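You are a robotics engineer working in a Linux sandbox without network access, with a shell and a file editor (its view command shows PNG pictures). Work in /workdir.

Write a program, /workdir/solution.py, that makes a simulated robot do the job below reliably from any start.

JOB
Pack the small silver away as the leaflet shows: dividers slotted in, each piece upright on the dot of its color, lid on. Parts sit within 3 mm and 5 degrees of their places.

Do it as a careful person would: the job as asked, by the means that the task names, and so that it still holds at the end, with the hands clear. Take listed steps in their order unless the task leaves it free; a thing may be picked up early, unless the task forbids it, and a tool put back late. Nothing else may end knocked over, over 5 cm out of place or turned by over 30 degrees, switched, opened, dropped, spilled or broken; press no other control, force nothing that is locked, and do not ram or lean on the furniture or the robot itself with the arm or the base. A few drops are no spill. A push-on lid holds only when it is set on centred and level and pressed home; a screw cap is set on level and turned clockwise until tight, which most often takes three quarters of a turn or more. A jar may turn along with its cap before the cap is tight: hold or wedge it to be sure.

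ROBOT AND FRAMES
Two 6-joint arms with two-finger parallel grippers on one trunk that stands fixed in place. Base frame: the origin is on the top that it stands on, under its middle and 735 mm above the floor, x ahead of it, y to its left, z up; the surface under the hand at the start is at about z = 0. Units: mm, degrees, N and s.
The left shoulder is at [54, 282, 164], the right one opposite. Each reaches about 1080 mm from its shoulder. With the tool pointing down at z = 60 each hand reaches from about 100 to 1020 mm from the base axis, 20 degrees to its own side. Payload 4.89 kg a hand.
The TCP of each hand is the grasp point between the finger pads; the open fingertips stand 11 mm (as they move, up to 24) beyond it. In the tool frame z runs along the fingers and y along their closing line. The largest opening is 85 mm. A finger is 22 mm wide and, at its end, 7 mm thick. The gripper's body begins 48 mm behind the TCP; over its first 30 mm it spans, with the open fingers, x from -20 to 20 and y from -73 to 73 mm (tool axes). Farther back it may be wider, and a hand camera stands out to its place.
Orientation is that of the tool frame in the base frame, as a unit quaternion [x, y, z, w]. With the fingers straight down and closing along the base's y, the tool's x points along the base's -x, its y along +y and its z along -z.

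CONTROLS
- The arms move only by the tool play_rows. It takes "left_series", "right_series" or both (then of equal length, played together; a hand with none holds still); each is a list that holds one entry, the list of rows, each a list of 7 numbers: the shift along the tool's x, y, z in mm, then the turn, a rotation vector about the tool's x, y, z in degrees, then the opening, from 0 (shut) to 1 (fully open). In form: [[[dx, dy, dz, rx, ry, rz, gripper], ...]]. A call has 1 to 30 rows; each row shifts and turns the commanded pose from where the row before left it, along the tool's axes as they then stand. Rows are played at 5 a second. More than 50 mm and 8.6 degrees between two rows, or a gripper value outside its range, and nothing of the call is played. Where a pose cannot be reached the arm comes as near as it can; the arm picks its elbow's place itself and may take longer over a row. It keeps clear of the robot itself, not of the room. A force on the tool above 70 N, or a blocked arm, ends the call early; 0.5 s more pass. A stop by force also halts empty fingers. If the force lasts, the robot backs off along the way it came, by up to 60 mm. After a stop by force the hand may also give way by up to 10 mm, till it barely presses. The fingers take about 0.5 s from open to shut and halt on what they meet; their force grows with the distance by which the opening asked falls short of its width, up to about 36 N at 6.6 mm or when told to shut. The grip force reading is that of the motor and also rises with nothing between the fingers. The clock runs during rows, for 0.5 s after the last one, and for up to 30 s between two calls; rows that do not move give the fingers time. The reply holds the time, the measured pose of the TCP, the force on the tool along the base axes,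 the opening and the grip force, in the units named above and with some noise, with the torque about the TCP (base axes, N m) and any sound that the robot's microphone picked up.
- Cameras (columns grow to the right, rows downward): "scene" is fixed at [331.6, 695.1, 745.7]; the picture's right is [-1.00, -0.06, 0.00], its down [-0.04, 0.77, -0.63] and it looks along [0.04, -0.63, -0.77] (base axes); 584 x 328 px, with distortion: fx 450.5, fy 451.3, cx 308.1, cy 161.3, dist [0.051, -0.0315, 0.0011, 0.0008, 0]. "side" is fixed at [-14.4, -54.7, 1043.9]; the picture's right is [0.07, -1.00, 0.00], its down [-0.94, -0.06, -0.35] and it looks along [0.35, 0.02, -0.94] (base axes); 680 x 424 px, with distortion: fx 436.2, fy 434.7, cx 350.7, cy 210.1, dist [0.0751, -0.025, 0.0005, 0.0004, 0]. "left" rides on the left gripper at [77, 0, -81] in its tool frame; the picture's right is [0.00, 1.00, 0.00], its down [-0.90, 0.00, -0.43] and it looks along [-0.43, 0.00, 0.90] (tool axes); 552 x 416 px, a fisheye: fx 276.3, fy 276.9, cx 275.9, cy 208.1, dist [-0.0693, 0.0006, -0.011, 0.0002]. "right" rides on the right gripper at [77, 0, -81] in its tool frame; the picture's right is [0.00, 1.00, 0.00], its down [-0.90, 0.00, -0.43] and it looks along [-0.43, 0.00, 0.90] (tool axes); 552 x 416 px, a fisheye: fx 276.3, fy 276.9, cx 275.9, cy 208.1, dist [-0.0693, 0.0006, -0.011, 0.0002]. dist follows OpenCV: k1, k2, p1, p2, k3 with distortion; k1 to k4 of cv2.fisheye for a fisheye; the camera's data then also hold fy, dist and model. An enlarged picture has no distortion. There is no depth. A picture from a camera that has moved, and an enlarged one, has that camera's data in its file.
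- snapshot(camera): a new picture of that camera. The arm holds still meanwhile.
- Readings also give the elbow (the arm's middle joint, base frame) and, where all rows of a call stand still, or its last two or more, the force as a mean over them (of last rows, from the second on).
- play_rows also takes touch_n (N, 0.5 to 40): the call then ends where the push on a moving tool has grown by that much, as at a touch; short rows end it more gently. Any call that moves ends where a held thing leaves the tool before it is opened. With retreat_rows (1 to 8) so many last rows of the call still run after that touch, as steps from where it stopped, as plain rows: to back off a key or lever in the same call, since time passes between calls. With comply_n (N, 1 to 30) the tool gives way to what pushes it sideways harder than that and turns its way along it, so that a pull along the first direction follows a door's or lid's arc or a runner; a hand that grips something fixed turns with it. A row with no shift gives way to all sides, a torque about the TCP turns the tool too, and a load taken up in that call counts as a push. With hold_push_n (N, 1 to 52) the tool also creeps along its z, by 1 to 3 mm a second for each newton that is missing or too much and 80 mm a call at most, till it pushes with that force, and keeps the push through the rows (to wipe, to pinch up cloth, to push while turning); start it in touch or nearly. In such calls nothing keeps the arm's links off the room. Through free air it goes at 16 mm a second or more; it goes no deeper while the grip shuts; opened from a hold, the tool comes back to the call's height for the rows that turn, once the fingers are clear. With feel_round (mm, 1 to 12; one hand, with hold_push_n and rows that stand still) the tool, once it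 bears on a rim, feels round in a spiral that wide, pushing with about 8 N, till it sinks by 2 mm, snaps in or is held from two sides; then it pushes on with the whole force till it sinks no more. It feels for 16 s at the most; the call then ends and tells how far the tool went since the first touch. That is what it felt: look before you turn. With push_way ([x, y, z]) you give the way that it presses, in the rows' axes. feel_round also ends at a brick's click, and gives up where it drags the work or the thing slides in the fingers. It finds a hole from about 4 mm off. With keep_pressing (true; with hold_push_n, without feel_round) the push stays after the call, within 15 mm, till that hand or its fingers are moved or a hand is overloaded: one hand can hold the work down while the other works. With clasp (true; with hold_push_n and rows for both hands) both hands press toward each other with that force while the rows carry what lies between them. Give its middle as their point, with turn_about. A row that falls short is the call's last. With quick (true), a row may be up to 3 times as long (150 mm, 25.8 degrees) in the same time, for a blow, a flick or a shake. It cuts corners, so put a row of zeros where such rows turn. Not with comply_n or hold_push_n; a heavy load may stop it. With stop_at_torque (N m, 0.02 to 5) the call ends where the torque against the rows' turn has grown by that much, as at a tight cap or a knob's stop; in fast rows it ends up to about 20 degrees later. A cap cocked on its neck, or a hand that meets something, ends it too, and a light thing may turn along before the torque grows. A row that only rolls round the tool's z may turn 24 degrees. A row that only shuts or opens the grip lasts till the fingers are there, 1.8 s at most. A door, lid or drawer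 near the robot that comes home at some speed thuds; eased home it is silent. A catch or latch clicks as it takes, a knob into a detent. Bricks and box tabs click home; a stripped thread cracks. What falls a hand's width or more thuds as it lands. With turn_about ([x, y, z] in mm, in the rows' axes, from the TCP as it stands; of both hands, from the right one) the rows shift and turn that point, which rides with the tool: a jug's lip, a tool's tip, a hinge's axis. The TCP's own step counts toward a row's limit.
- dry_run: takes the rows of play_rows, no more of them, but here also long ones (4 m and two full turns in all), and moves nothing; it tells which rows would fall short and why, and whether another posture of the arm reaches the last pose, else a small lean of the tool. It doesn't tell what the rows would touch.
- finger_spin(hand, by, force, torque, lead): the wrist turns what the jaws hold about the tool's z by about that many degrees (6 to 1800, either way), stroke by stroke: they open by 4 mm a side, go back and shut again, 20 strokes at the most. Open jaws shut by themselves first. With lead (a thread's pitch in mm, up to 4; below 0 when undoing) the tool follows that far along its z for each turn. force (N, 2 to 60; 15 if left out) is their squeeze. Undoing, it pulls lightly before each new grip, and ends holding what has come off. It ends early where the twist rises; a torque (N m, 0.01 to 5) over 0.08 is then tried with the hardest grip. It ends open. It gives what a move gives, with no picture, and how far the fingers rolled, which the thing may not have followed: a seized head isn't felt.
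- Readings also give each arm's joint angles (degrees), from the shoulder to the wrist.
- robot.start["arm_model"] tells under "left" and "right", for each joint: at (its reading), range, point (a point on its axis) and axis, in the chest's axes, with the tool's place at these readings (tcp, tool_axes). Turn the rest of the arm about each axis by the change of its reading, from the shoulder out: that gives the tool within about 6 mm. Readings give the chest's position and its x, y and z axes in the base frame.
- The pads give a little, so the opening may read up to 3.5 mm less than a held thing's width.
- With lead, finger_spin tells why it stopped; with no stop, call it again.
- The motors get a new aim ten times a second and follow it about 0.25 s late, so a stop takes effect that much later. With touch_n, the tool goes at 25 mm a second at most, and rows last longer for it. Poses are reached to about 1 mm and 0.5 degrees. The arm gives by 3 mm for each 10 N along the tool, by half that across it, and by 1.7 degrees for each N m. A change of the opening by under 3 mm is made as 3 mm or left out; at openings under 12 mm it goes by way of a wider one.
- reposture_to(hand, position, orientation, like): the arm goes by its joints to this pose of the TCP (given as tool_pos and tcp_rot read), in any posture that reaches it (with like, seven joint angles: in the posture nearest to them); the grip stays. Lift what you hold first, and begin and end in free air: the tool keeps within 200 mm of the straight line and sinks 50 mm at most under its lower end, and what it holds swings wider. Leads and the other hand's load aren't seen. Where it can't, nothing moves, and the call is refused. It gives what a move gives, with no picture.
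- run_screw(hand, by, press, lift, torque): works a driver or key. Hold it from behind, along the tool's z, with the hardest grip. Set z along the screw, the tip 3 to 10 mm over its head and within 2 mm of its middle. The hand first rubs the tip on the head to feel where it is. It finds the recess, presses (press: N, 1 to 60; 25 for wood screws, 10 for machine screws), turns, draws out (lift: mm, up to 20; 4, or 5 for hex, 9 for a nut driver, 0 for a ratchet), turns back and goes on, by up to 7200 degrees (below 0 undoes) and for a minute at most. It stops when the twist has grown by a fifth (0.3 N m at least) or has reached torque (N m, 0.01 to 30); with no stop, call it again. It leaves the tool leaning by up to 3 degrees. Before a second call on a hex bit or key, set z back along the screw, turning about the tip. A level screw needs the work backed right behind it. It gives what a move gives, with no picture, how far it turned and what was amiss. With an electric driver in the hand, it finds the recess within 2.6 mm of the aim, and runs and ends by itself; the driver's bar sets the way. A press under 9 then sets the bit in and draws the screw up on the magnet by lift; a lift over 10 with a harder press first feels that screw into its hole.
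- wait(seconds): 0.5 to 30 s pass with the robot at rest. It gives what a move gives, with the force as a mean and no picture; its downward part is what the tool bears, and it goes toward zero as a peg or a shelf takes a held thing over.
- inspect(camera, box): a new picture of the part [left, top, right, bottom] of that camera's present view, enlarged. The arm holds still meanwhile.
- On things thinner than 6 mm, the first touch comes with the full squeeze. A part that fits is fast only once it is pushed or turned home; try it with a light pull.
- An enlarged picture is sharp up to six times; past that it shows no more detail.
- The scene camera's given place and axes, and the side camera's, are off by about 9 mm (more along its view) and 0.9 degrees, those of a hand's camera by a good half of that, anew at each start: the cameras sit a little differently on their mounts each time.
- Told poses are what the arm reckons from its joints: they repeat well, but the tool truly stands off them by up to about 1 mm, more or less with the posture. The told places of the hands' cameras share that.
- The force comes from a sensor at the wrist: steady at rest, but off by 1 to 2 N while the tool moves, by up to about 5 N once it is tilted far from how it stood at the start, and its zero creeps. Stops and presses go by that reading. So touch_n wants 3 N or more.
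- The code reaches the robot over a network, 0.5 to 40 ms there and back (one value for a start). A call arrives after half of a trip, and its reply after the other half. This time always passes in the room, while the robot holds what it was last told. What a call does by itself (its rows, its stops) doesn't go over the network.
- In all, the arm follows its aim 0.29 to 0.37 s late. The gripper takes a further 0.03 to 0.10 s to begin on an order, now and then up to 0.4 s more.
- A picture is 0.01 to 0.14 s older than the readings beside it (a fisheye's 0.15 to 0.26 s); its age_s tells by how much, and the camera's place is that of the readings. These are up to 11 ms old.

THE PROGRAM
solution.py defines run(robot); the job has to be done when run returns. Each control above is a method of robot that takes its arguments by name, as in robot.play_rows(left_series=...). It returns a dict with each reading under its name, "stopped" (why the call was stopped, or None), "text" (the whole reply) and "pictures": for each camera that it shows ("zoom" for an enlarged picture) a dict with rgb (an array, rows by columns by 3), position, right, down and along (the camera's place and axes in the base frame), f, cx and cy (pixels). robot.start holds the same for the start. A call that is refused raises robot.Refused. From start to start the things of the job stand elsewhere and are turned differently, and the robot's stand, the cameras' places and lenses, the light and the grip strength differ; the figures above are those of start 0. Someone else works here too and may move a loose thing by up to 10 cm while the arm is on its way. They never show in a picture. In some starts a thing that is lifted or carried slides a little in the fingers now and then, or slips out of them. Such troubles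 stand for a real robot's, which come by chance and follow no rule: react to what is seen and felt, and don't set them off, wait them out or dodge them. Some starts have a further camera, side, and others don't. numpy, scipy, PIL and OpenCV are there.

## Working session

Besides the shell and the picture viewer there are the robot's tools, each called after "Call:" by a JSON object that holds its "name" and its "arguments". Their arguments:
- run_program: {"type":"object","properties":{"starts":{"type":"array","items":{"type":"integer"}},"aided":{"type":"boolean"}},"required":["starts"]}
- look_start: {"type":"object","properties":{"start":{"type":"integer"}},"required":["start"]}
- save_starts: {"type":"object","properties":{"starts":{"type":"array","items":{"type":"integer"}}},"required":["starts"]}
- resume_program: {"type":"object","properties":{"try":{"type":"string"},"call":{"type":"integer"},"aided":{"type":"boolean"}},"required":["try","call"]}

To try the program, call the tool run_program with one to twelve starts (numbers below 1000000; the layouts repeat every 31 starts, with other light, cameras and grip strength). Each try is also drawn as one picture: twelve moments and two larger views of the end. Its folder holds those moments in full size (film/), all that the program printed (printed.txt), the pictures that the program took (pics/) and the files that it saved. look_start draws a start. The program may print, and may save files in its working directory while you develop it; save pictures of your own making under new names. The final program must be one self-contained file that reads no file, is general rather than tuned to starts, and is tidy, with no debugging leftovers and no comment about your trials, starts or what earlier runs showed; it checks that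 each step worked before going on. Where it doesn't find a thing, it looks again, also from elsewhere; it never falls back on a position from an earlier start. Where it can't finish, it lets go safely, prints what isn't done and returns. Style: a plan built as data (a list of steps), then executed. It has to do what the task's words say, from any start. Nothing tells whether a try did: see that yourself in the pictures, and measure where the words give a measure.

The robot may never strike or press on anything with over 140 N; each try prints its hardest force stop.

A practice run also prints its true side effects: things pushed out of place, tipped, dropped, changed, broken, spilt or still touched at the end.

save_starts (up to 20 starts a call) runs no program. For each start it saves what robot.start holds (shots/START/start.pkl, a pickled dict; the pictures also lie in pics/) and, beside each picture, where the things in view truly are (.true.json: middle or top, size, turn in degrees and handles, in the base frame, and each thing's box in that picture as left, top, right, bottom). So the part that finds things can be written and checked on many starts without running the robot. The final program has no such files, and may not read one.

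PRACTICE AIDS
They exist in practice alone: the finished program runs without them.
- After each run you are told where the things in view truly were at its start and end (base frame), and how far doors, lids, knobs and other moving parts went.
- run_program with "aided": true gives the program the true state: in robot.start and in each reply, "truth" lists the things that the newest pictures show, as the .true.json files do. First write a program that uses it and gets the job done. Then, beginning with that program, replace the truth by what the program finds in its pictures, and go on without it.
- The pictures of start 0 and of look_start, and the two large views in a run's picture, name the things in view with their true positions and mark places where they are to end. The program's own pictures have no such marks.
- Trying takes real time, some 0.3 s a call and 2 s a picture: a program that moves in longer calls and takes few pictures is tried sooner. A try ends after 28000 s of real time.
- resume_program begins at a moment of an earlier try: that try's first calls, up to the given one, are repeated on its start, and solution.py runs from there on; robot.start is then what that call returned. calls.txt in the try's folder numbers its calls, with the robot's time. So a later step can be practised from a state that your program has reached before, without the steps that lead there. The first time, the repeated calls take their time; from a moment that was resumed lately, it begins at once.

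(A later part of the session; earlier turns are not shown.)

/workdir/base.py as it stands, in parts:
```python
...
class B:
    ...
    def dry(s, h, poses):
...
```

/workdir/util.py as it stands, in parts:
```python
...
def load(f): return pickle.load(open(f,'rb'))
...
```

View /workdir/tmp/a.png

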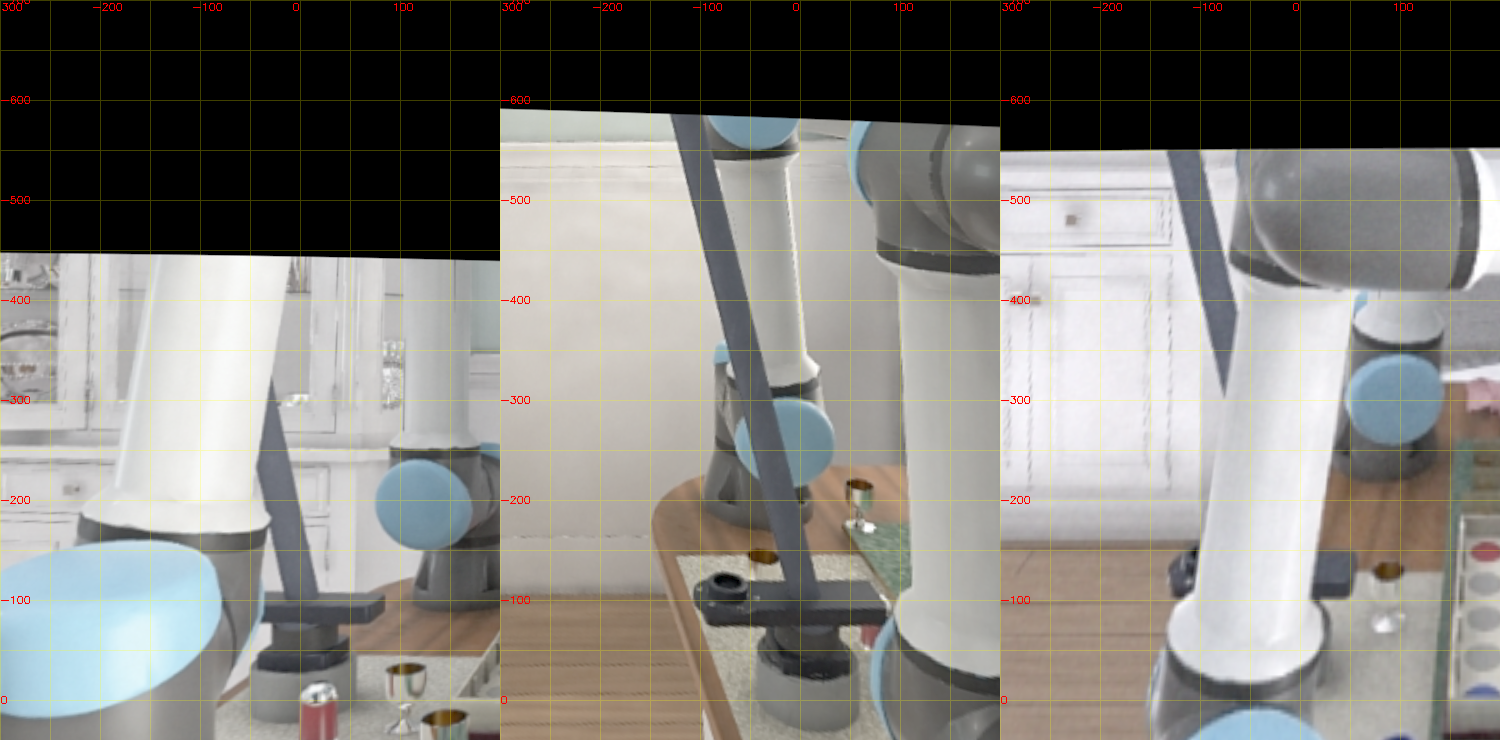

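```bash
cd /workdir; mkdir -p src; cat > src/00_head.py <<'E'
"""Packs the box of small silver: dividers, cups, pepper pots, salt cellars, lid.

Lengths are in mm and angles in degrees. A pose is a 4 x 4 matrix in the base frame.
"""
import itertools
from dataclasses import dataclass, field

import cv2
import numpy as np
from scipy import ndimage
from scipy.optimize import least_squares
from scipy.spatial.transform import Rotation

HANDS = ("left", "right")
UP = np.array([0.0, 0.0, 1.0])


class Trouble(Exception):
    """A step did not work out; it may be tried again."""


E
cat > src/10_geom.py <<'E'
# ---------------------------------------------------------------- geometry

def unit(v):
    v = np.asarray(v, float)
    return v / (np.linalg.norm(v, axis=-1, keepdims=True) + 1e-12)


def spin(vector):
    """Rotation matrix of a rotation vector."""
    return Rotation.from_rotvec(vector, degrees=True).as_matrix()


def turn_of(matrix):
    """Rotation vector of a rotation matrix."""
    return Rotation.from_matrix(matrix).as_rotvec(degrees=True)


def rot_x(angle):
    return spin([angle, 0, 0])


def rot_y(angle):
    return spin([0, angle, 0])


def rot_z(angle):
    return spin([0, 0, angle])


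def pose_of(position=(0, 0, 0), axes=None):
    pose = np.eye(4)
    pose[:3, 3] = position
    if axes is not None:
        pose[:3, :3] = axes
    return pose


def inverse(pose):
    return pose_of(-pose[:3, :3].T @ pose[:3, 3], pose[:3, :3].T)


def apply(pose, points):
    return np.asarray(points, float) @ pose[:3, :3].T + pose[:3, 3]


def shifted(pose, shift):
    return pose_of(pose[:3, 3] + shift, pose[:3, :3])


def nudged(pose, step):
    """The pose after a shift and a turn (six numbers) along its own axes."""
    return pose @ pose_of(step[:3], spin(step[3:]))


def between(a, b, share):
    turn = turn_of(a[:3, :3].T @ b[:3, :3])
    return pose_of(a[:3, 3] + share * (b[:3, 3] - a[:3, 3]), a[:3, :3] @ spin(share * turn))


def apart(a, b):
    """Distance and angle between two poses."""
    return np.linalg.norm(a[:3, 3] - b[:3, 3]), np.linalg.norm(turn_of(a[:3, :3].T @ b[:3, :3]))


def angle_between(a, b):
    return np.degrees(np.arccos(np.clip(unit(a) @ unit(b), -1, 1)))


def wrap(angle):
    return (angle + 180) % 360 - 180


def heading(angle):
    return np.array([np.cos(np.radians(angle)), np.sin(np.radians(angle)), 0.0])


def yaw_of(pose):
    return np.degrees(np.arctan2(pose[1, 0], pose[0, 0]))


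def tipping(axis):
    """The shortest rotation that takes straight up to this axis."""
    pivot = np.cross(UP, axis)
    if np.linalg.norm(pivot) < 1e-9:
        pivot = np.array([1.0, 0.0, 0.0])
    return spin(unit(pivot) * angle_between(UP, axis))


DOWN = rot_y(180)


E
cat > src/20_arm.py <<'E'
# ---------------------------------------------------------------- the arms

ARM_FOOT = {"left": np.array([60.0, 420.0, 0.0]), "right": np.array([60.0, -420.0, 0.0])}
MIRROR = {"left": np.array([1.0, -1.0, 1.0]), "right": np.ones(3)}
SHOULDER_Z, UPPER_ARM, FOREARM, WRIST_ASIDE, WRIST_LINK, TOOL_LENGTH = 164, 425, 392, 134, 100, 242
JOINT_LOW = np.array([-170, -95, 2, -66, -170, -175]) + 2.0
JOINT_HIGH = np.array([170, 112, 164, 273, 170, 175]) - 2.0


def skeleton(hand, joints):
    """Points along the arm, its sideways axis and the tool's poses, for rows of joint angles."""
    q = np.radians(np.atleast_2d(joints)).T
    ahead = np.stack([np.cos(q[0]), np.sin(q[0]), 0 * q[0]], 1)
    aside = np.stack([-np.sin(q[0]), np.cos(q[0]), 0 * q[0]], 1)

    def mix(angle, a, b):
        return np.cos(angle)[:, None] * a + np.sin(angle)[:, None] * b

    pitch = q[1] + q[2] - q[3]
    link, below = mix(pitch, ahead, -UP), mix(pitch, -UP, -ahead)
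    tool_z, across = mix(q[4], aside, below), mix(q[4], -below, aside)
    tool_x, tool_y = mix(q[5], -link, across), mix(q[5], across, link)
    shoulder = ARM_FOOT["right"] + SHOULDER_Z * UP + 0 * ahead
    elbow = shoulder + UPPER_ARM * mix(q[1], UP, ahead)
    wrist = elbow + FOREARM * mix(q[1] + q[2], UP, ahead)
    knuckle = wrist + WRIST_ASIDE * aside + WRIST_LINK * link
    m = MIRROR[hand]
    tool = np.tile(np.eye(4), (len(ahead), 1, 1))
    tool[:, :3] = np.stack([tool_x, tool_y * m[1], tool_z, knuckle + TOOL_LENGTH * tool_z], 2) * m[:, None]
    return shoulder * m, elbow * m, wrist * m, knuckle * m, aside * m, tool


def tool_poses(hand, joints):
    return skeleton(hand, joints)[-1]


def solve_joints(hand, poses, posture):
    """Joint angles for tool poses, NaN where out of reach. The posture is (shoulder, wrist), each +1 or -1."""
    poses = np.reshape(poses, (-1, 4, 4))
    m = MIRROR[hand]
    tool_x, tool_z = poses[:, :3, 0] * m, poses[:, :3, 2] * m
    knuckle = poses[:, :3, 3] * m - TOOL_LENGTH * tool_z - ARM_FOOT["right"] - SHOULDER_Z * UP
    with np.errstate(invalid="ignore"):
        forward = posture[0] * np.sqrt(knuckle[:, 0] ** 2 + knuckle[:, 1] ** 2 - WRIST_ASIDE ** 2)
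        q0 = np.arctan2(knuckle[:, 1], knuckle[:, 0]) - np.arctan2(WRIST_ASIDE, forward)
        ahead = np.stack([np.cos(q0), np.sin(q0), 0 * q0], 1)
        aside = np.cross(UP, ahead)
        q4 = posture[1] * np.arccos(np.clip((tool_z * aside).sum(1), -1, 1))
        pitch = np.arctan2(-posture[1] * (tool_z * ahead).sum(1), -posture[1] * tool_z[:, 2])
        link = np.cos(pitch)[:, None] * ahead - np.sin(pitch)[:, None] * UP
        q5 = np.arctan2((tool_x * np.cross(link, tool_z)).sum(1), -(tool_x * link).sum(1))
        out, up = forward - WRIST_LINK * np.cos(pitch), knuckle[:, 2] + WRIST_LINK * np.sin(pitch)
        q2 = np.arccos((out ** 2 + up ** 2 - UPPER_ARM ** 2 - FOREARM ** 2) / (2 * UPPER_ARM * FOREARM))
        q1 = np.arctan2(out, up) - np.arctan2(FOREARM * np.sin(q2), UPPER_ARM + FOREARM * np.cos(q2))
    joints = np.degrees(np.stack([q0, q1, q2, q1 + q2 - pitch, q4, q5], 1))
    middle = (JOINT_LOW + JOINT_HIGH) / 2
    joints = middle + wrap(joints - middle)
    joints[~((joints >= JOINT_LOW) & (joints <= JOINT_HIGH)).all(1)] = np.nan
    return joints


def posture_of(joints):
    q = np.radians(joints)
    forward = UPPER_ARM * np.sin(q[1]) + FOREARM * np.sin(q[1] + q[2]) + WRIST_LINK * np.cos(q[1] + q[2] - q[3])
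    return (1 if forward >= 0 else -1), (1 if q[4] >= 0 else -1)


E
cat > t1.py <<'E'
exec(''.join(open(f'src/{f}').read() for f in ('00_head.py','10_geom.py','20_arm.py')))
import pickle
for s in range(0,31,5):
    d=pickle.load(open(f'shots/{s}/start.pkl','rb'))
    for h in HANDS:
        q=np.delete(d['arm_model'][h]['at'],2); T=tool_poses(h,q)[0]
        M=pose_of(d[h+'_tool_pos'],Rotation.from_quat(d[h+'_tcp_rot']).as_matrix())
        print(h,(T[:3,3]-M[:3,3]).round(1),round(apart(T,M)[1],2),(solve_joints(h,M,(1,1))[0]-q).round(1))
rng=np.random.default_rng(0)
for h in HANDS:
    Q=rng.uniform(JOINT_LOW,JOINT_HIGH,(500,6)); T=tool_poses(h,Q)
    print(max(np.abs(solve_joints(h,t,posture_of(q))[0]-q).max() for q,t in zip(Q,T)), np.linalg.det(T[0]))
E
python t1.py
```

```text
left [-0.   0.1  0. ] 0.05 [ 0.   0.  -0.  -0.   0.   0.1]
right [0.1 0.1 0.2] 0.04 [-0. -0.  0. -0. -0. -0.]
left [-0.  -0.1  0.1] 0.05 [-0.  0. -0. -0. -0.  0.]
right [-0. -0. -0.] 0.04 [ 0.  0. -0. -0.  0.  0.]
left [ 0.2 -0.   0.1] 0.01 [-0.  -0.   0.1  0.   0.  -0. ]
right [-0.1 -0.1  0.2] 0.06 [0.  0.  0.  0.1 0.1 0. ]
left [ 0.1  0.  -0.1] 0.04 [ 0.   0.  -0.  -0.1  0.   0. ]
right [-0.1  0.  -0. ] 0.03 [-0. -0.  0.  0.  0. -0.]
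left [-0.1 -0.   0. ] 0.01 [-0.  0. -0. -0.  0.  0.]
right [ 0.  -0.1  0.1] 0.06 [ 0.  -0.   0.1  0.1  0.   0. ]
left [ 0.  -0.1  0.2] 0.03 [-0.  0.  0. -0. -0.  0.]
right [0.1 0.1 0.2] 0.05 [ 0.  -0.   0.1  0.1  0.  -0. ]
left [-0.1  0.1  0.1] 0.04 [-0.  0. -0.  0. -0.  0.]
right [ 0.  -0.1  0.1] 0.04 [ 0.  -0.   0.   0.1 -0.   0. ]
4.4938985865883296e-10 1.0
6.139089236967266e-12 0.9999999999999997
```

```bash
cd /workdir; cat > src/25_shape.py <<'E'
# ---------------------------------------------------------------- shapes and clearances

FULL_OPENING = 85.0
PARKED = np.array([-160.0, -12.0, 112.0, 100.0, 90.0, 0.0])


def fingertip(opening):
    """How far the fingertips stand beyond the TCP."""
    return 24.3 - 57.15 * (0.996 - np.sqrt(1 - (opening / 114.3 - 0.087) ** 2))


def beads(a, b, radius, gap=1.0):
    """Balls (x, y, z, radius) in a row from a to b."""
    count = int(np.ceil(np.linalg.norm(np.subtract(b, a)) / (gap * radius))) + 1
    return np.c_[np.linspace(a, b, count), np.full(count, radius)]


def hand_balls(opening):
    """The gripper with its camera as balls in the tool frame."""
    tip, pad = fingertip(opening), opening / 2
    knee = 69 + 4 * opening / FULL_OPENING
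    balls = [beads((0, 0, -120), (0, 0, -220), 40, 0.7), beads((0, -18, -78), (0, 18, -78), 25),
             beads((0, -12, -60), (0, 12, -60), 15), beads((45, 0, -122), (70, 0, -108), 9, 1.5),
             [(81, 0, -98, 20)]]
    for side in (-1, 1):
        balls += [beads((-43, 8 * side, -88), (-43, 8 * side, -112), 14, 1.7)]
        for x in (-8, 0, 8):
            balls += [beads((x, side * (pad + 3.5), tip - 3.2), (x, side * (pad + 3.5), tip - 34), 3.7, 2.1)]
        for x in (-5, 5):
            heel = (1.3 * x, side * (pad + 25), tip - 50)
            balls += [beads((x, side * (pad + 8), tip - 11), (x, side * (pad + 8), tip - 36), 5.5, 1.6),
                      beads((1.3 * x, side * (pad + 6), tip - 45), heel, 8, 1.4),
                      beads(heel, (1.6 * x, side * (knee - 8), -76), 9, 1.6)]
    return np.concatenate(balls)


def arm_rods(hand, joints):
    """The arm's links as rods (ends, ends, radius), from the foot to the wrist."""
    shoulder, elbow, wrist, knuckle, aside, tool = skeleton(hand, joints)
    bend = wrist + WRIST_ASIDE * aside
    return [(shoulder - 100 * UP, shoulder + 15 * UP, 62), (shoulder + 38 * aside, shoulder + 158 * aside, 60),
            (shoulder + 138 * aside, elbow + 138 * aside, 50), (elbow + 27 * aside, elbow + 147 * aside, 57),
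            (elbow + 7 * aside, wrist + 7 * aside, 40), (wrist - 13 * aside, wrist + 127 * aside, 41),
            (bend + 0.1 * (bend - knuckle), knuckle, 41),
            (knuckle - 25 * tool[:, :3, 2], knuckle + 40 * tool[:, :3, 2], 41)]


def rod_balls(rods, count):
    share = np.linspace(0, 1, count)[None, :, None]
    centres = np.concatenate([a[:, None] + share * (b - a)[:, None] for a, b, _ in rods], 1)
    return centres, np.repeat([radius for _, _, radius in rods], count)


@dataclass
class Rod:
    a: np.ndarray
    b: np.ndarray
    radius: float

    def distance(self, points):
        along = np.subtract(self.b, self.a)
        offset = points - self.a
        share = np.clip((offset * along).sum(-1) / ((along * along).sum(-1) + 1e-9), 0, 1)
        return np.linalg.norm(offset - share[..., None] * along, axis=-1) - self.radius


@dataclass
class Block:
    pose: np.ndarray
    size: tuple

    def distance(self, points):
        beyond = np.abs(apply(inverse(self.pose), points)) - np.divide(self.size, 2)
        return np.linalg.norm(np.maximum(beyond, 0), axis=-1) + np.minimum(beyond.max(-1), 0)


@dataclass
class Drum:
    pose: np.ndarray
    radius: float
    height: float

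    def distance(self, points):
        local = apply(inverse(self.pose), points)
        out = np.hypot(local[..., 0], local[..., 1]) - self.radius
        over = np.abs(local[..., 2] - self.height / 2) - self.height / 2
        return np.hypot(np.maximum(out, 0), np.maximum(over, 0)) + np.minimum(np.maximum(out, over), 0)


TRUNK = [Drum(pose_of(), 51, 66), Block(pose_of((-18, 0, 84)), (190, 50, 38)),
         Rod(np.array([0.0, 0.0, 100.0]), np.array([-240.0, 0.0, 1000.0]), 19)]
TRUNK += [Drum(pose_of(ARM_FOOT[hand]), 76, 40) for hand in HANDS]


E
cat > t2.py <<'E'
def pairs(hand,Q,other,opening=85):
    rods=arm_rods(hand,Q); T=tool_poses(hand,Q); hb=hand_balls(opening)
    H=np.einsum('nij,kj->nki',T[:,:3,:3],hb[:,:3])+T[:,None,:3,3]
    parts={'hand':(H,hb[:,3])}
    for i in range(1,8): parts[f'L{i}']=rod_balls(rods[i:i+1],14 if i in(2,4) else 6)
    out={}
    for n,(c,r) in parts.items():
        for j,o in enumerate(TRUNK):
            if n in('L1',) : continue
            out[n,f'T{j}']=(o.distance(c)-r).min(1)
        for j,(a,b,rr) in enumerate(arm_rods('left' if hand=='right' else 'right',other)):
            out[n,f'O{j}']=(Rod(a[0],b[0],rr).distance(c)-r).min(1)
        own={'hand':(0,1,2,3,4,5),'L7':(0,1,2,4),'L6':(0,1,2),'L5':(0,1,2),'L4':(0,1)}.get(n,())
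        for j in own:
            a,b,rr=rods[j]
            if n=='hand' and j==5: continue
            out[n,f'S{j}']=(Rod(a[:,None],b[:,None],rr).distance(c)-r).min(1)
    return out
def clear(hand,Q,other): return np.min(list(pairs(hand,Q,other).values()),0)
def rows_of(T0,Ts):
    rows=[]
    for T in Ts:
        D=inverse(T0)@T; rows.append([*map(float,D[:3,3]),*map(float,turn_of(D[:3,:3])),1.0]); T0=T
    return rows
def run(robot):
    import pickle,time
    last=robot.start
    def Tm(h): return pose_of(last[h+'_tool_pos'],Rotation.from_quat(last[h+'_tcp_rot']).as_matrix())
    def qm(h): return np.delete(last[h+'_joint angles'],2)
    def go(h,q):
        nonlocal last
        Ts=tool_poses(h,np.linspace(qm(h),q,30))[1:]
        last=robot.play_rows(**{h+'_series':[rows_of(Tm(h),Ts)]}); last=robot.wait(seconds=1); print(h,q,qm(h),last['stopped'])
    HOME=np.array([0,-12,104,92,90,0.])
    rng=np.random.default_rng(0); data=[]
    for h in HANDS: go(h,HOME)
    for h,o in (('left','right'),('right','left')):
        go(o,(HOME+PARKED)/2); go(o,PARKED)
        if h=='right': go(h,(HOME+PARKED)/2); go(h,HOME)
        n=0; t0=time.time()
        while n<350:
            m=MIRROR[h]; kind=rng.integers(3)
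            c=[(60,-420),(40,0),(60,420)][kind]
            a=rng.uniform(-100,100); r=rng.uniform(60,260)
            p=(np.array([c[0],c[1],0])+r*heading(a)+UP*rng.uniform(20,200))*m
            R=spin(heading(rng.uniform(0,360))*rng.choice([0,15,30,50]))@rot_z(rng.uniform(0,360))@DOWN
            q=solve_joints(h,pose_of(p,R),(1,1))[0]
            if np.isnan(q).any() or not 15<q[4]<165: continue
            up=solve_joints(h,pose_of(p*[1,1,0]+[120,0,230],R),(1,1))[0]
            if np.isnan(up).any() or np.abs(up-q).max()>90: continue
            Q=np.r_[np.linspace(qm(h),up,30),np.linspace(up,q,30)]
            if clear(h,q,qm(o))[0]>-10: continue
            c=clear(h,Q,qm(o))
            i=np.argmax(c<32); j=np.argmax(c<-10)
            if i<32 or j-i>14: continue
            path=np.r_[Q[np.linspace(0,i-1,11).astype(int)[1:]],np.linspace(Q[i-1],Q[j],21)[1:]]
            try: r=robot.dry_run(**{h+'_series':[rows_of(Tm(h),tool_poses(h,path))]})
            except robot.Refused as e: print(e); continue
            data.append((h,qm(o),path,r['text'])); n+=1
        print(time.time()-t0)
    pickle.dump(data,open('dry.pkl','wb'))
E
cat src/00_head.py src/10_geom.py src/20_arm.py src/25_shape.py t2.py > solution.py
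```

```text
(no output)
```

Call:
{"name": "run_program", "arguments": {"starts": [6]}}

```text
start 6: the program ran to its end; ended at 138 s after 716 calls; force stops 0; side effects: none; picture: runs/006_start6/film.png
truly, at the start (base frame, mm): long divider middle [315.0, 157.0, 23.0], turned 0.0 degrees; short divider middle [240.0, 217.0, 23.0], turned 0.0 degrees; short divider middle [240.0, 277.0, 23.0], turned 0.0 degrees; short divider middle [390.0, 217.0, 23.0], turned 0.0 degrees; short divider middle [390.0, 277.0, 23.0], turned 0.0 degrees; salt cellar middle [66.0, -168.0, 24.0], turned 119.0 degrees; cordial cup middle [103.0, -97.0, 28.0], turned 76.0 degrees; cordial cup middle [407.0, -372.0, 36.0], turned -87.0 degrees; cordial cup middle [367.0, -258.0, 36.0], turned -67.0 degrees; pepper pot middle [-5.0, -226.0, 28.0], turned -98.0 degrees; pepper pot middle [435.0, -470.0, 32.0], turned 103.0 degrees; cordial cup middle [271.0, -256.0, 36.0], turned -114.0 degrees; cordial cup middle [211.0, -483.0, 19.0], turned 168.0 degrees; cordial cup middle [324.0, -346.0, 36.0], turned -137.0 degrees; salt cellar middle [432.0, -274.0, 32.0], turned -96.0 degrees; storage box lid middle [403.0, -53.0, 52.0], turned -90.0 degrees
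truly, at the end (base frame, mm): long divider middle [315.0, 157.0, 23.0], turned 0.0 degrees; short divider middle [240.0, 217.0, 23.0], turned 0.0 degrees; short divider middle [240.0, 277.0, 23.0], turned 0.0 degrees; short divider middle [390.0, 217.0, 23.0], turned 0.0 degrees; short divider middle [390.0, 277.0, 23.0], turned 0.0 degrees; salt cellar middle [66.0, -168.0, 24.0], turned 119.0 degrees; cordial cup middle [103.0, -97.0, 28.0], turned 76.0 degrees; cordial cup middle [407.0, -372.0, 36.0], turned -87.0 degrees; cordial cup middle [367.0, -258.0, 36.0], turned -67.0 degrees; pepper pot middle [-5.0, -226.0, 28.0], turned -98.0 degrees; pepper pot middle [435.0, -470.0, 32.0], turned 103.0 degrees; cordial cup middle [271.0, -256.0, 36.0], turned -114.0 degrees; cordial cup middle [211.0, -483.0, 19.0], turned 168.0 degrees; cordial cup middle [324.0, -346.0, 36.0], turned -137.0 degrees; salt cellar middle [432.0, -274.0, 32.0], turned -96.0 degrees; storage box lid middle [403.0, -53.0, 52.0], turned -90.0 degrees
left [  0. -12. 104.  92.  90.   0.] [  0.  -12.1 104.1  92.1  90.    0. ] None
right [  0. -12. 104.  92.  90.   0.] [ 1.00e-01 -1.20e+01  1.04e+02  9.21e+01  9.01e+01  1.00e-01] None
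right [-80. -12. 108.  96.  90.   0.] [-80.  -12.2 108.2  96.3  90.2  -0.2] None
right [-160.  -12.  112.  100.   90.    0.] [-160.2  -12.4  112.1   99.7   90.4    0. ] None
83.39356780052185
left [-80. -12. 108.  96.  90.   0.] [-80.1 -12.1 108.   95.8  89.7   0. ] None
left [-160.  -12.  112.  100.   90.    0.] [-1.60e+02 -1.22e+01  1.12e+02  1.00e+02  8.99e+01  1.00e-01] None
right [-80. -12. 108.  96.  90.   0.] [-8.020e+01 -1.180e+01  1.077e+02  9.590e+01  9.010e+01 -1.000e-01] None
right [  0. -12. 104.  92.  90.   0.] [ -0.2 -12.  104.2  92.4  90.1   0. ] None
84.55326342582703
```

```bash
cd /workdir; cat > t3.py <<'E'
exec(''.join(open(f).read() for f in ('src/00_head.py','src/10_geom.py','src/20_arm.py','src/25_shape.py','t2.py')))
import pickle,re,collections
data=pickle.load(open('runs/006_start6/dry.pkl','rb'))
st=collections.defaultdict(list); ok=collections.defaultdict(list)
for h,o,path,text in data:
    P=pairs(h,path,o); ks=list(P); A=np.array([P[k] for k in ks])
    m=re.search(r'\(row (\d+): ([^;]*);',text)
    if not m:
        k=ks[A[:,-1].argmin()]; ok[k].append(round(A[:,-1].min())); continue
    i=int(m[1])-1
    k=ks[A[:,i].argmin()]
    st[k,m[2]].append(A[:,max(i-1,0)].min() if i>=10 else 99)
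for k,v in sorted(st.items()): print(k,len(v),np.percentile(v,[0,10,50,90,100]).round(0))
for k,v in ok.items(): print('ok',k,len(v))
E
python t3.py
```

```text
(('L3', 'T2'), "the arm would meet the robot's body") 29 [-1.  3. 10. 23. 99.]
(('L6', 'T2'), "the arm would meet the robot's body") 62 [-2.  0.  4. 13. 15.]
(('L7', 'O0'), 'the arm would meet the other arm') 4 [ 5.  6. 10. 11. 12.]
(('L7', 'O0'), "the arm would meet the robot's body") 1 [22. 22. 22. 22. 22.]
(('L7', 'T2'), "the arm would meet the robot's body") 11 [-7.  1.  3.  6.  7.]
(('hand', 'O0'), 'the arm would meet the other arm') 114 [ 7. 12. 17. 23. 29.]
(('hand', 'O1'), 'the arm would meet the other arm') 23 [ 1. 10. 19. 24. 99.]
(('hand', 'O2'), 'the arm would meet the other arm') 16 [ 2.  6. 24. 34. 99.]
(('hand', 'O2'), "the arm would meet the robot's body") 1 [30. 30. 30. 30. 30.]
(('hand', 'S0'), "the arm would meet the robot's body") 28 [ 7. 13. 20. 24. 24.]
(('hand', 'S1'), "the arm would meet the robot's body") 275 [ 3. 11. 21. 26. 29.]
(('hand', 'S2'), "the arm would meet the robot's body") 4 [27. 27. 27. 28. 28.]
(('hand', 'T0'), "the arm would meet the robot's body") 1 [-5. -5. -5. -5. -5.]
(('hand', 'T1'), "the arm would meet the robot's body") 8 [-10.  -9.  -7.  -2.  -1.]
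(('hand', 'T2'), "the arm would meet the robot's body") 7 [-2. -2. -1.  1.  1.]
ok ('hand', 'T1') 62
ok ('hand', 'S1') 40
ok ('L6', 'T1') 2
ok ('L3', 'T2') 8
ok ('hand', 'S0') 4
```

```bash
cd /workdir; cat > t3.py <<'E'
exec(''.join(open(f).read() for f in ('src/00_head.py','src/10_geom.py','src/20_arm.py','src/25_shape.py','t2.py')))
import pickle,re,collections
data=pickle.load(open('runs/006_start6/dry.pkl','rb'))
S=[]
for h,o,path,text in data:
    P=pairs(h,path,o); ks=list(P); A=np.array([P[k] for k in ks])
    m=re.search(r'\(row (\d+): ([^;]*);',text)
    i=int(m[1])-1 if m else None
    k=ks[A[:,-1 if i is None else i].argmin()]
    if k[0]!='hand' or k[1][0]=='T': continue
    if i is not None and i<11: continue
    q=path[-1] if i is None else (path[i]+path[i-1])/2
    T=tool_poses(h,q)[0]
    rods=arm_rods(h,q) if k[1][0]=='S' else arm_rods('left' if h=='right' else 'right',o)
    a,b,r=rods[int(k[1][1])]
    a,b=apply(inverse(T),a[0]),apply(inverse(T),b[0])
    hb=hand_balls(85); d=Rod(a,b,r).distance(hb[:,:3])-hb[:,3]; j=d.argmin()
    S.append((k[1],i is None,a,b,r,hb[j],d[j]))
st=collections.defaultdict(list)
for k,ok,a,b,r,ball,d in S: st[(int(ball[3]),int(abs(ball[0])//30),int(ball[2]//40)*40),k[1],ok].append(d)
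for k,v in sorted(st.items()): print(k,len(v),np.percentile(v,[0,10,50,90,100]).round(0))
E
python t3.py
```

```text
((3, 0, -40), '0', False) 1 [18. 18. 18. 18. 18.]
((3, 0, -40), '1', False) 1 [22. 22. 22. 22. 22.]
((3, 0, -40), '1', True) 2 [-14. -14. -13. -12. -12.]
((3, 0, 0), '0', False) 35 [ 6. 12. 18. 22. 25.]
((3, 0, 0), '0', True) 4 [-13. -12. -11. -10. -10.]
((3, 0, 0), '1', False) 153 [-0.  9. 20. 24. 28.]
((3, 0, 0), '1', True) 19 [-17. -14. -12. -10. -10.]
((3, 0, 0), '2', False) 4 [25. 25. 26. 27. 27.]
((5, 0, -40), '0', False) 12 [11. 13. 15. 19. 22.]
((5, 0, -40), '1', False) 40 [ 9. 13. 23. 27. 28.]
((5, 0, -40), '1', True) 4 [-16. -15. -13. -11. -10.]
((9, 0, -80), '0', False) 6 [12. 13. 16. 20. 21.]
((9, 0, -80), '1', False) 4 [ 2.  3.  9. 20. 23.]
((9, 0, -80), '1', True) 2 [-12. -12. -11. -11. -11.]
((9, 0, -80), '2', False) 3 [ 1.  6. 23. 27. 28.]
((9, 0, -40), '0', False) 51 [ 8. 11. 15. 21. 25.]
((9, 0, -40), '1', False) 67 [ 2. 10. 18. 25. 27.]
((9, 0, -40), '1', True) 8 [-17. -17. -14. -11. -11.]
((9, 0, -40), '2', False) 4 [15. 17. 22. 27. 30.]
((14, 1, -120), '0', False) 6 [10. 11. 14. 22. 25.]
((14, 1, -120), '1', False) 3 [ 9. 11. 21. 21. 21.]
((14, 1, -120), '2', False) 1 [21. 21. 21. 21. 21.]
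((20, 2, -120), '0', False) 29 [ 7.  9. 14. 22. 28.]
((20, 2, -120), '1', False) 29 [12. 15. 17. 21. 24.]
((20, 2, -120), '1', True) 5 [-14. -14. -13. -12. -11.]
((20, 2, -120), '2', False) 5 [ 2.  5. 18. 27. 29.]
((40, 0, -200), '0', False) 2 [ 6.  6.  9. 12. 13.]
```

```bash
cd /workdir; cat > t4.py <<'E'
def run(robot):
    import pickle,time
    np.set_printoptions(precision=2,suppress=True)
    last=robot.start
    def Tm(h): return pose_of(last[h+'_tool_pos'],Rotation.from_quat(last[h+'_tcp_rot']).as_matrix())
    def qm(h): return np.delete(last[h+'_joint angles'],2)
    aim={h:Tm(h) for h in HANDS}; g={h:1.0 for h in HANDS}
    def err(h,tag=''):
        print(tag,h,'err',Tm(h)[:3,3]-aim[h][:3,3],turn_of(Tm(h)[:3,:3]@aim[h][:3,:3].T),last['time'],last['stopped'],last[h+'_wrist_force'])
    def play(h,Ts,**kw):
        nonlocal last
        rows=[];T0=aim[h]
        for T in Ts:
            D=inverse(T0)@T; rows.append([*map(float,D[:3,3]),*map(float,turn_of(D[:3,:3])),g[h]]); T0=T
        for k in range(0,len(rows),30): last=robot.play_rows(**{h+'_series':[rows[k:k+30]]},**kw)
        aim[h]=T0
    def go(h,q):
        n=int(np.abs(q-qm(h)).max()/3.5)+6
        play(h,tool_poses(h,np.linspace(qm(h),q,n))[1:])
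    def goT(h,T): go(h,solve_joints(h,T,(1,1))[0])
    def wait(t):
        nonlocal last
        last=robot.wait(seconds=t)
    HOME=np.array([0,-12,104,92,90,0.])
    views=[]
    for h,o in (('left','right'),('right','left')):
        go(o,HOME); go(o,PARKED); err(o,'parked')
        go(h,HOME); err(h,'home')
        for i in range(4): wait(0.5); err(h,' wait')
        for yaw,tilt,dist in ((0,0,230),(0,20,300),(70,0,300),(-70,0,300),(150*MIRROR[h][1],0,230),(0,-20,200)):
            R=rot_z(yaw)@rot_y(tilt)@DOWN
            cam=np.array([253,47,16.])-dist*(R@np.array([-.17,0,.985]))
            T=pose_of(cam-R@[77,0,-81],R)
            goT(h,T); err(h,'view'); wait(1); err(h,' wait')
            r=robot.inspect(camera=h,box=[76,0,476,300]); last=r
            views.append((h,Tm(h),r['pictures']['zoom']))
        go(h,HOME)
    pickle.dump(views,open('views.pkl','wb'))
    h='right'; g[h]=0
    goT(h,pose_of((320,-300,120),DOWN)); err(h)
    play(h,[pose_of((320,-300,z),DOWN) for z in (90,60,45)]); err(h)
    t=time.time()
    play(h,[pose_of((320,-300,z),DOWN) for z in (40,35,30,25,20)],touch_n=5); err(h,'touch'); print(last['text'],time.time()-t)
    aim[h]=Tm(h)
    wait(1); err(h,'wait')
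    play(h,[aim[h]]*3); err(h,'still')
    play(h,[shifted(aim[h],UP*20)]); wait(1); err(h,'up')
    for gg in (0.5,0.2,0.1,0.05,0.8):
        g[h]=gg; play(h,[aim[h]]); print(gg,last[h+'_opening'],last[h+'_grip_force'],last['time'])
E
cat src/00_head.py src/10_geom.py src/20_arm.py src/25_shape.py t4.py > solution.py
```

```text
(no output)
```

Call:
{"name": "run_program", "arguments": {"starts": [0]}}

```text
start 0: the program crashed; ended at 25 s after 11 calls; force stops 0; side effects: none; picture: runs/007_start0/film.png
truly, at the start (base frame, mm): long divider middle [315.0, 257.0, 23.0], turned 0.0 degrees; short divider middle [240.0, 317.0, 23.0], turned 0.0 degrees; short divider middle [240.0, 377.0, 23.0], turned 0.0 degrees; short divider middle [390.0, 317.0, 23.0], turned 0.0 degrees; short divider middle [390.0, 377.0, 23.0], turned 0.0 degrees; salt cellar middle [17.0, -204.0, 24.0], turned 162.0 degrees; cordial cup middle [124.0, -98.0, 19.0], turned 73.0 degrees; cordial cup middle [384.0, -266.0, 36.0], turned -84.0 degrees; cordial cup middle [351.0, -158.0, 36.0], turned -90.0 degrees; pepper pot middle [272.0, -229.0, 36.0], turned -135.0 degrees; pepper pot middle [456.0, -307.0, 36.0], turned 31.0 degrees; cordial cup middle [195.0, -233.0, 36.0], turned -90.0 degrees; cordial cup middle [222.0, -349.0, 36.0], turned -117.0 degrees; cordial cup middle [275.0, -157.0, 36.0], turned -24.0 degrees; salt cellar middle [412.0, -168.0, 32.0], turned 82.0 degrees; storage box lid middle [403.0, 47.0, 52.0], turned -90.0 degrees
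truly, at the end (base frame, mm): long divider middle [315.0, 257.0, 23.0], turned 0.0 degrees; short divider middle [240.0, 317.0, 23.0], turned 0.0 degrees; short divider middle [240.0, 377.0, 23.0], turned 0.0 degrees; short divider middle [390.0, 317.0, 23.0], turned 0.0 degrees; short divider middle [390.0, 377.0, 23.0], turned 0.0 degrees; salt cellar middle [17.0, -204.0, 24.0], turned 162.0 degrees; cordial cup middle [124.0, -98.0, 19.0], turned 73.0 degrees; cordial cup middle [384.0, -266.0, 36.0], turned -84.0 degrees; cordial cup middle [351.0, -158.0, 36.0], turned -90.0 degrees; pepper pot middle [272.0, -229.0, 36.0], turned -135.0 degrees; pepper pot middle [456.0, -307.0, 36.0], turned 31.0 degrees; cordial cup middle [195.0, -233.0, 36.0], turned -90.0 degrees; cordial cup middle [222.0, -349.0, 36.0], turned -117.0 degrees; cordial cup middle [275.0, -157.0, 36.0], turned -24.0 degrees; salt cellar middle [412.0, -168.0, 32.0], turned 82.0 degrees; storage box lid middle [403.0, 47.0, 52.0], turned -90.0 degrees
parked right err [ 0.57  0.83 -1.04] [ 0.15 -0.21  0.04] 13.2 None [-0.3, 0.0, 0.1]
home left err [-0.2  -0.2  -0.53] [ 0.   -0.11  0.  ] 15.8 None [0.1, -0.6, 0.2]
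 wait left err [ 0.   -0.3  -0.43] [0. 0. 0.] 16.9 None [0.2, -0.6, 0.1]
 wait left err [ 0.   -0.3  -0.43] [0. 0. 0.] 17.9 None [0.3, -0.2, 0.2]
 wait left err [ 0.   -0.3  -0.43] [0. 0. 0.] 18.9 None [0.1, -0.3, 0.3]
 wait left err [ 0.   -0.3  -0.43] [0. 0. 0.] 19.9 None [0.3, -0.1, 0.4]
view left err [ 0.1  -0.1  -0.05] [ 0.   -0.11  0.  ] 23.8 None [0.9, 0.1, 0.2]
 wait left err [ 0.1   0.1  -0.25] [ 0. -0.  0.] 25.3 None [0.5, 0.2, 0.1]
Traceback (most recent call last):
  File "solution.py", line 309, in run
    views.append((h,Tm(h),r['pictures']['zoom']))
                    ~~^^^
  File "solution.py", line 278, in Tm
    def Tm(h): return pose_of(last[h+'_tool_pos'],Rotation.from_quat(last[h+'_tcp_rot']).as_matrix())
                              ~~~~^^^^^^^^^^^^^^^
KeyError: 'left_tool_pos'
```

```bash
cd /workdir; cat runs/007*/printed.txt | grep -v -E "^(left_|chest|right_(elbow|joint))" | head -50
```

```text
parked right err [ 0.57  0.83 -1.04] [ 0.15 -0.21  0.04] 13.2 None [-0.3, 0.0, 0.1]
home left err [-0.2  -0.2  -0.53] [ 0.   -0.11  0.  ] 15.8 None [0.1, -0.6, 0.2]
 wait left err [ 0.   -0.3  -0.43] [0. 0. 0.] 16.9 None [0.2, -0.6, 0.1]
 wait left err [ 0.   -0.3  -0.43] [0. 0. 0.] 17.9 None [0.3, -0.2, 0.2]
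 wait left err [ 0.   -0.3  -0.43] [0. 0. 0.] 18.9 None [0.1, -0.3, 0.3]
 wait left err [ 0.   -0.3  -0.43] [0. 0. 0.] 19.9 None [0.3, -0.1, 0.4]
view left err [ 0.1  -0.1  -0.05] [ 0.   -0.11  0.  ] 23.8 None [0.9, 0.1, 0.2]
 wait left err [ 0.1   0.1  -0.25] [ 0. -0.  0.] 25.3 None [0.5, 0.2, 0.1]
Traceback (most recent call last):
  File "solution.py", line 309, in run
    views.append((h,Tm(h),r['pictures']['zoom']))
                    ~~^^^
  File "solution.py", line 278, in Tm
    def Tm(h): return pose_of(last[h+'_tool_pos'],Rotation.from_quat(last[h+'_tcp_rot']).as_matrix())
                              ~~~~^^^^^^^^^^^^^^^
KeyError: 'left_tool_pos'
```

```bash
cd /workdir; sed -i 's/box=\[76,0,476,300\]); last=r/box=[76,0,476,300])/' t4.py; cat src/00_head.py src/10_geom.py src/20_arm.py src/25_shape.py t4.py > solution.py; cat > t1.py <<'E'
exec(''.join(open(f'src/{f}').read() for f in ('00_head.py','10_geom.py','20_arm.py')))
import pickle
np.set_printoptions(precision=3,suppress=True)
for s in range(0,31,6):
    d=pickle.load(open(f'shots/{s}/start.pkl','rb'))
    for h in HANDS:
        T=pose_of(d[h+'_tool_pos'],np.array(d['arm_model'][h]['tool_axes']).T)
        p=d['pictures'][h]; C=pose_of(p['position'],np.array([p['right'],p['down'],p['along']]).T)
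        M=inverse(T)@C; print(s,h,M[:3,3],M[:3,0],M[:3,2],p['f'],p['cx'],p['cy'],p['dist'])
E
python t1.py
```

```text
0 left [ 75.943   0.114 -81.053] [0. 1. 0.] [-0.43  -0.     0.903] 276.3 275.9 208.1 [-0.069  0.001 -0.011  0.   ]
0 right [ 77.177   0.575 -81.222] [0.    1.    0.001] [-0.43  -0.     0.903] 276.3 275.9 208.1 [-0.069  0.001 -0.011  0.   ]
6 left [ 76.551  -0.34  -80.846] [-0.001  1.     0.   ] [-0.43  -0.001  0.903] 276.3 275.9 208.1 [-0.069  0.001 -0.011  0.   ]
6 right [ 76.619   0.43  -80.978] [-0.001  1.    -0.   ] [-0.43  -0.001  0.903] 276.3 275.9 208.1 [-0.069  0.001 -0.011  0.   ]
12 left [ 77.74   -0.292 -80.861] [-0.  1.  0.] [-0.43  -0.     0.903] 276.3 275.9 208.1 [-0.069  0.001 -0.011  0.   ]
12 right [ 76.5   -0.38 -81.  ] [-0.  1.  0.] [-0.43  -0.     0.903] 276.3 275.9 208.1 [-0.069  0.001 -0.011  0.   ]
18 left [ 78.232  -0.324 -80.569] [ 0.001  1.    -0.002] [-0.431  0.002  0.902] 276.3 275.9 208.1 [-0.069  0.001 -0.011  0.   ]
18 right [ 76.54   -0.309 -81.162] [ 0.001  1.    -0.002] [-0.431  0.002  0.902] 276.3 275.9 208.1 [-0.069  0.001 -0.011  0.   ]
24 left [ 76.34    0.725 -80.662] [-0.001  1.     0.003] [-0.429 -0.003  0.903] 276.3 275.9 208.1 [-0.069  0.001 -0.011  0.   ]
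24 right [ 77.684   0.224 -81.215] [-0.001  1.     0.003] [-0.429 -0.003  0.903] 276.3 275.9 208.1 [-0.069  0.001 -0.011  0.   ]
30 left [ 76.492  -0.406 -80.908] [-0.001  1.     0.   ] [-0.43  -0.     0.903] 276.3 275.9 208.1 [-0.069  0.001 -0.011  0.   ]
30 right [ 76.749   0.284 -81.154] [-0.001  1.    -0.   ] [-0.43  -0.     0.903] 276.3 275.9 208.1 [-0.069  0.001 -0.011  0.   ]
```

Call:
{"name": "run_program", "arguments": {"starts": [0]}}

```text
start 0: the program ran to its end; ended at 181 s after 73 calls; force stops 0; side effects: none; picture: runs/008_start0/film.png
truly, at the start (base frame, mm): long divider middle [315.0, 257.0, 23.0], turned 0.0 degrees; short divider middle [240.0, 317.0, 23.0], turned 0.0 degrees; short divider middle [240.0, 377.0, 23.0], turned 0.0 degrees; short divider middle [390.0, 317.0, 23.0], turned 0.0 degrees; short divider middle [390.0, 377.0, 23.0], turned 0.0 degrees; salt cellar middle [17.0, -204.0, 24.0], turned 162.0 degrees; cordial cup middle [124.0, -98.0, 19.0], turned 73.0 degrees; cordial cup middle [384.0, -266.0, 36.0], turned -84.0 degrees; cordial cup middle [351.0, -158.0, 36.0], turned -90.0 degrees; pepper pot middle [272.0, -229.0, 36.0], turned -135.0 degrees; pepper pot middle [456.0, -307.0, 36.0], turned 31.0 degrees; cordial cup middle [195.0, -233.0, 36.0], turned -90.0 degrees; cordial cup middle [222.0, -349.0, 36.0], turned -117.0 degrees; cordial cup middle [275.0, -157.0, 36.0], turned -24.0 degrees; salt cellar middle [412.0, -168.0, 32.0], turned 82.0 degrees; storage box lid middle [403.0, 47.0, 52.0], turned -90.0 degrees
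truly, at the end (base frame, mm): long divider middle [315.0, 257.0, 23.0], turned 0.0 degrees; short divider middle [240.0, 317.0, 23.0], turned 0.0 degrees; short divider middle [240.0, 377.0, 23.0], turned 0.0 degrees; short divider middle [390.0, 317.0, 23.0], turned 0.0 degrees; short divider middle [390.0, 377.0, 23.0], turned 0.0 degrees; salt cellar middle [17.0, -204.0, 24.0], turned 162.0 degrees; cordial cup middle [124.0, -98.0, 19.0], turned 73.0 degrees; cordial cup middle [384.0, -266.0, 36.0], turned -84.0 degrees; cordial cup middle [351.0, -158.0, 36.0], turned -90.0 degrees; pepper pot middle [272.0, -229.0, 36.0], turned -135.0 degrees; pepper pot middle [456.0, -307.0, 36.0], turned 31.0 degrees; cordial cup middle [195.0, -233.0, 36.0], turned -90.0 degrees; cordial cup middle [222.0, -349.0, 36.0], turned -117.0 degrees; cordial cup middle [275.0, -157.0, 36.0], turned -24.0 degrees; salt cellar middle [412.0, -168.0, 32.0], turned 82.0 degrees; storage box lid middle [403.0, 47.0, 52.0], turned -90.0 degrees
4 None [0.1, 0.4, 0.3]
view right err [-1.1   0.2  -1.27] [-0.15 -0.08 -0.21] 110.4 None [-1.3, 0.2, 1.4]
 wait right err [-1.    0.2  -1.27] [-0.15 -0.08 -0.21] 112.0 None [-1.2, 0.1, 1.0]
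view right err [-0.99  0.27 -1.  ] [-0.19 -0.13  0.21] 116.6 None [0.1, 0.7, 0.2]
 wait right err [-0.89  0.17 -1.1 ] [-0.19 -0.13  0.05] 118.1 None [0.3, 0.4, -0.3]
view right err [-0.49  0.43 -0.6 ] [ 0.09 -0.07  0.2 ] 128.0 None [0.0, 0.6, 0.1]
 wait right err [-0.49  0.53 -0.6 ] [ 0.09 -0.07  0.2 ] 129.5 None [-0.3, 1.0, 0.1]
view right err [-0.68  0.55 -1.75] [-0.06 -0.22 -0.13] 144.4 None [-0.1, 0.6, 0.1]
 wait right err [-0.78  0.55 -1.65] [-0.06 -0.22 -0.16] 145.9 None [0.1, 0.3, 0.2]
view right err [ 0.17  0.4  -1.41] [ 0.15 -0.15 -0.21] 156.8 None [1.7, 0.3, -1.1]
 wait right err [ 0.07  0.3  -1.51] [ 0.13 -0.15 -0.09] 158.3 None [1.5, 0.6, -1.1]
 right err [-0.8  0.5 -0.6] [-0.11 -0.11  0.11] 167.2 None [-0.1, 0.3, 0.0]
 right err [-0.1  0.6 -0.5] [-0.11  0.    0.11] 168.5 None [0.0, 0.5, 0.3]
touch right err [-0.1  0.5 12. ] [-0.11  0.    0.11] 169.9 stopped in row 5 (right hand): the force on the tool changed by as much as was asked; the commanded pose now lies on the row's line, as far along as the tool got [0.4, 0.4, 1.6]
time: 169.9
left_tool_pos: [-269.0, 681.2, 268.4]
left_tcp_rot: [0.985, -0.174, 0.0, 0.001]
left_wrist_force: [0.5, 0.3, 0.1]
left_torque: [-0.02, 0.08, 0.0]
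left_opening: 85.1
left_grip_force: 0.2
left_joint angles: [-160.1, -11.8, 0.0, 112.0, 100.2, 90.1, -0.2]
left_elbow: [144.0, 397.0, 579.9]
right_tool_pos: [319.9, -299.5, 32.0]
right_tcp_rot: [-0.001, 1.0, -0.001, 0.0]
right_wrist_force: [0.4, 0.4, 1.6]
right_torque: [-0.06, 0.06, 0.01]
right_opening: 0.0
right_grip_force: 25.7
right_joint angles: [-2.9, -12.7, 0.0, 153.7, 141.0, 90.1, -3.1]
right_elbow: [-32.9, -408.3, 578.9]
right joints allow a turn about the tool's z of: [170.0, -170.0]
chest position: [0.1, 0.0, 164.1]
chest axes: [[1.0, 0.0, 0.0], [0.0, 1.0, 0.0], [0.0, 0.0, 1.0]]
stopped in row 5 (right hand): the force on the tool changed by as much as was asked; the commanded pose now lies on the row's line, as far along as the tool got 0.714440107345581
wait right err [0.  0.  0.1] [ 0.   -0.11  0.  ] 171.4 None [0.5, 0.9, 0.2]
still right err [0.  0.  0.1] [ 0.   -0.11  0.  ] 172.7 None [0.4, 0.6, 0.5]
up right err [-0.6  0.2 -0.1] [ 0.   -0.11  0.  ] 175.0 None [0.4, 0.3, 0.0]
0.5 43.2 0.0 176.2
0.2 17.3 0.0 177.2
0.1 7.9 0.0 178.3
0.05 4.9 0.0 179.5
0.8 68.4 0.0 180.7
```

```bash
cd /workdir; cat runs/008*/printed.txt | grep -v -E "^(left_|chest|right_(elbow|joint))" | head -42 | tail -34
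```

```text
view left err [ 0.2   0.2  -0.27] [-0.02  0.04 -0.11] 28.3 None [-0.2, 0.0, -1.5]
 wait left err [ 0.2  -0.   -0.07] [-0.02  0.04 -0.11] 29.8 None [-0.4, -0.3, -1.2]
view left err [0.41 0.47 0.  ] [-0.32  0.06  0.05] 36.1 None [0.6, -0.4, 0.0]
 wait left err [ 0.11 -0.03  0.1 ] [-0.16  0.03 -0.11] 37.6 None [0.2, 0.0, 0.2]
view left err [0.71 0.33 0.3 ] [-0.03  0.16 -0.05] 47.5 None [0.2, 0.4, 0.4]
 wait left err [0.81 0.33 0.4 ] [-0.03  0.16  0.11] 49.0 None [0.4, 0.3, 0.5]
view left err [-0.28 -0.05  0.15] [-0.   -0.   -0.09] 54.9 None [0.4, 0.2, 0.4]
 wait left err [-0.18 -0.05  0.15] [-0.   -0.    0.02] 56.4 None [0.4, 0.4, 0.3]
view left err [ 0.27 -0.3  -0.61] [-0.02  0.08  0.11] 67.3 None [0.3, -0.2, 0.5]
 wait left err [ 0.27 -0.3  -0.61] [-0.02  0.08  0.11] 68.8 None [0.6, -0.1, 0.2]
parked left err [-1.23 -1.13 -1.34] [-0.02 -0.11 -0.04] 86.3 None [0.6, 0.4, -0.1]
home right err [-0.7   0.9  -1.33] [-0.11 -0.11  0.34] 97.6 None [-0.2, 0.1, -0.3]
 wait right err [-0.6   0.5  -1.23] [-0.   -0.    0.23] 98.6 None [0.0, 0.3, -0.3]
 wait right err [-0.6   0.5  -1.23] [-0.   -0.    0.34] 99.6 None [0.1, 0.2, -0.3]
 wait right err [-0.6   0.5  -1.23] [-0.   -0.    0.34] 100.6 None [0.3, 0.5, -0.2]
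 wait right err [-0.6   0.5  -1.23] [-0.   -0.    0.34] 101.7 None [0.3, 0.3, -0.1]
view right err [-1.1   0.1  -1.15] [-0.11 -0.11  0.23] 105.9 None [-0.2, 0.5, 0.1]
 wait right err [-0.8  -0.2  -1.05] [-0.    0.    0.34] 107.4 None [0.1, 0.4, 0.3]
view right err [-1.1   0.2  -1.27] [-0.15 -0.08 -0.21] 110.4 None [-1.3, 0.2, 1.4]
 wait right err [-1.    0.2  -1.27] [-0.15 -0.08 -0.21] 112.0 None [-1.2, 0.1, 1.0]
view right err [-0.99  0.27 -1.  ] [-0.19 -0.13  0.21] 116.6 None [0.1, 0.7, 0.2]
 wait right err [-0.89  0.17 -1.1 ] [-0.19 -0.13  0.05] 118.1 None [0.3, 0.4, -0.3]
view right err [-0.49  0.43 -0.6 ] [ 0.09 -0.07  0.2 ] 128.0 None [0.0, 0.6, 0.1]
 wait right err [-0.49  0.53 -0.6 ] [ 0.09 -0.07  0.2 ] 129.5 None [-0.3, 1.0, 0.1]
view right err [-0.68  0.55 -1.75] [-0.06 -0.22 -0.13] 144.4 None [-0.1, 0.6, 0.1]
 wait right err [-0.78  0.55 -1.65] [-0.06 -0.22 -0.16] 145.9 None [0.1, 0.3, 0.2]
view right err [ 0.17  0.4  -1.41] [ 0.15 -0.15 -0.21] 156.8 None [1.7, 0.3, -1.1]
 wait right err [ 0.07  0.3  -1.51] [ 0.13 -0.15 -0.09] 158.3 None [1.5, 0.6, -1.1]
 right err [-0.8  0.5 -0.6] [-0.11 -0.11  0.11] 167.2 None [-0.1, 0.3, 0.0]
 right err [-0.1  0.6 -0.5] [-0.11  0.    0.11] 168.5 None [0.0, 0.5, 0.3]
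touch right err [-0.1  0.5 12. ] [-0.11  0.    0.11] 169.9 stopped in row 5 (right hand): the force on the tool changed by as much as was asked; the commanded pose now lies on the row's line, as far along as the tool got [0.4, 0.4, 1.6]
time: 169.9
right_tool_pos: [319.9, -299.5, 32.0]
right_tcp_rot: [-0.001, 1.0, -0.001, 0.0]
```

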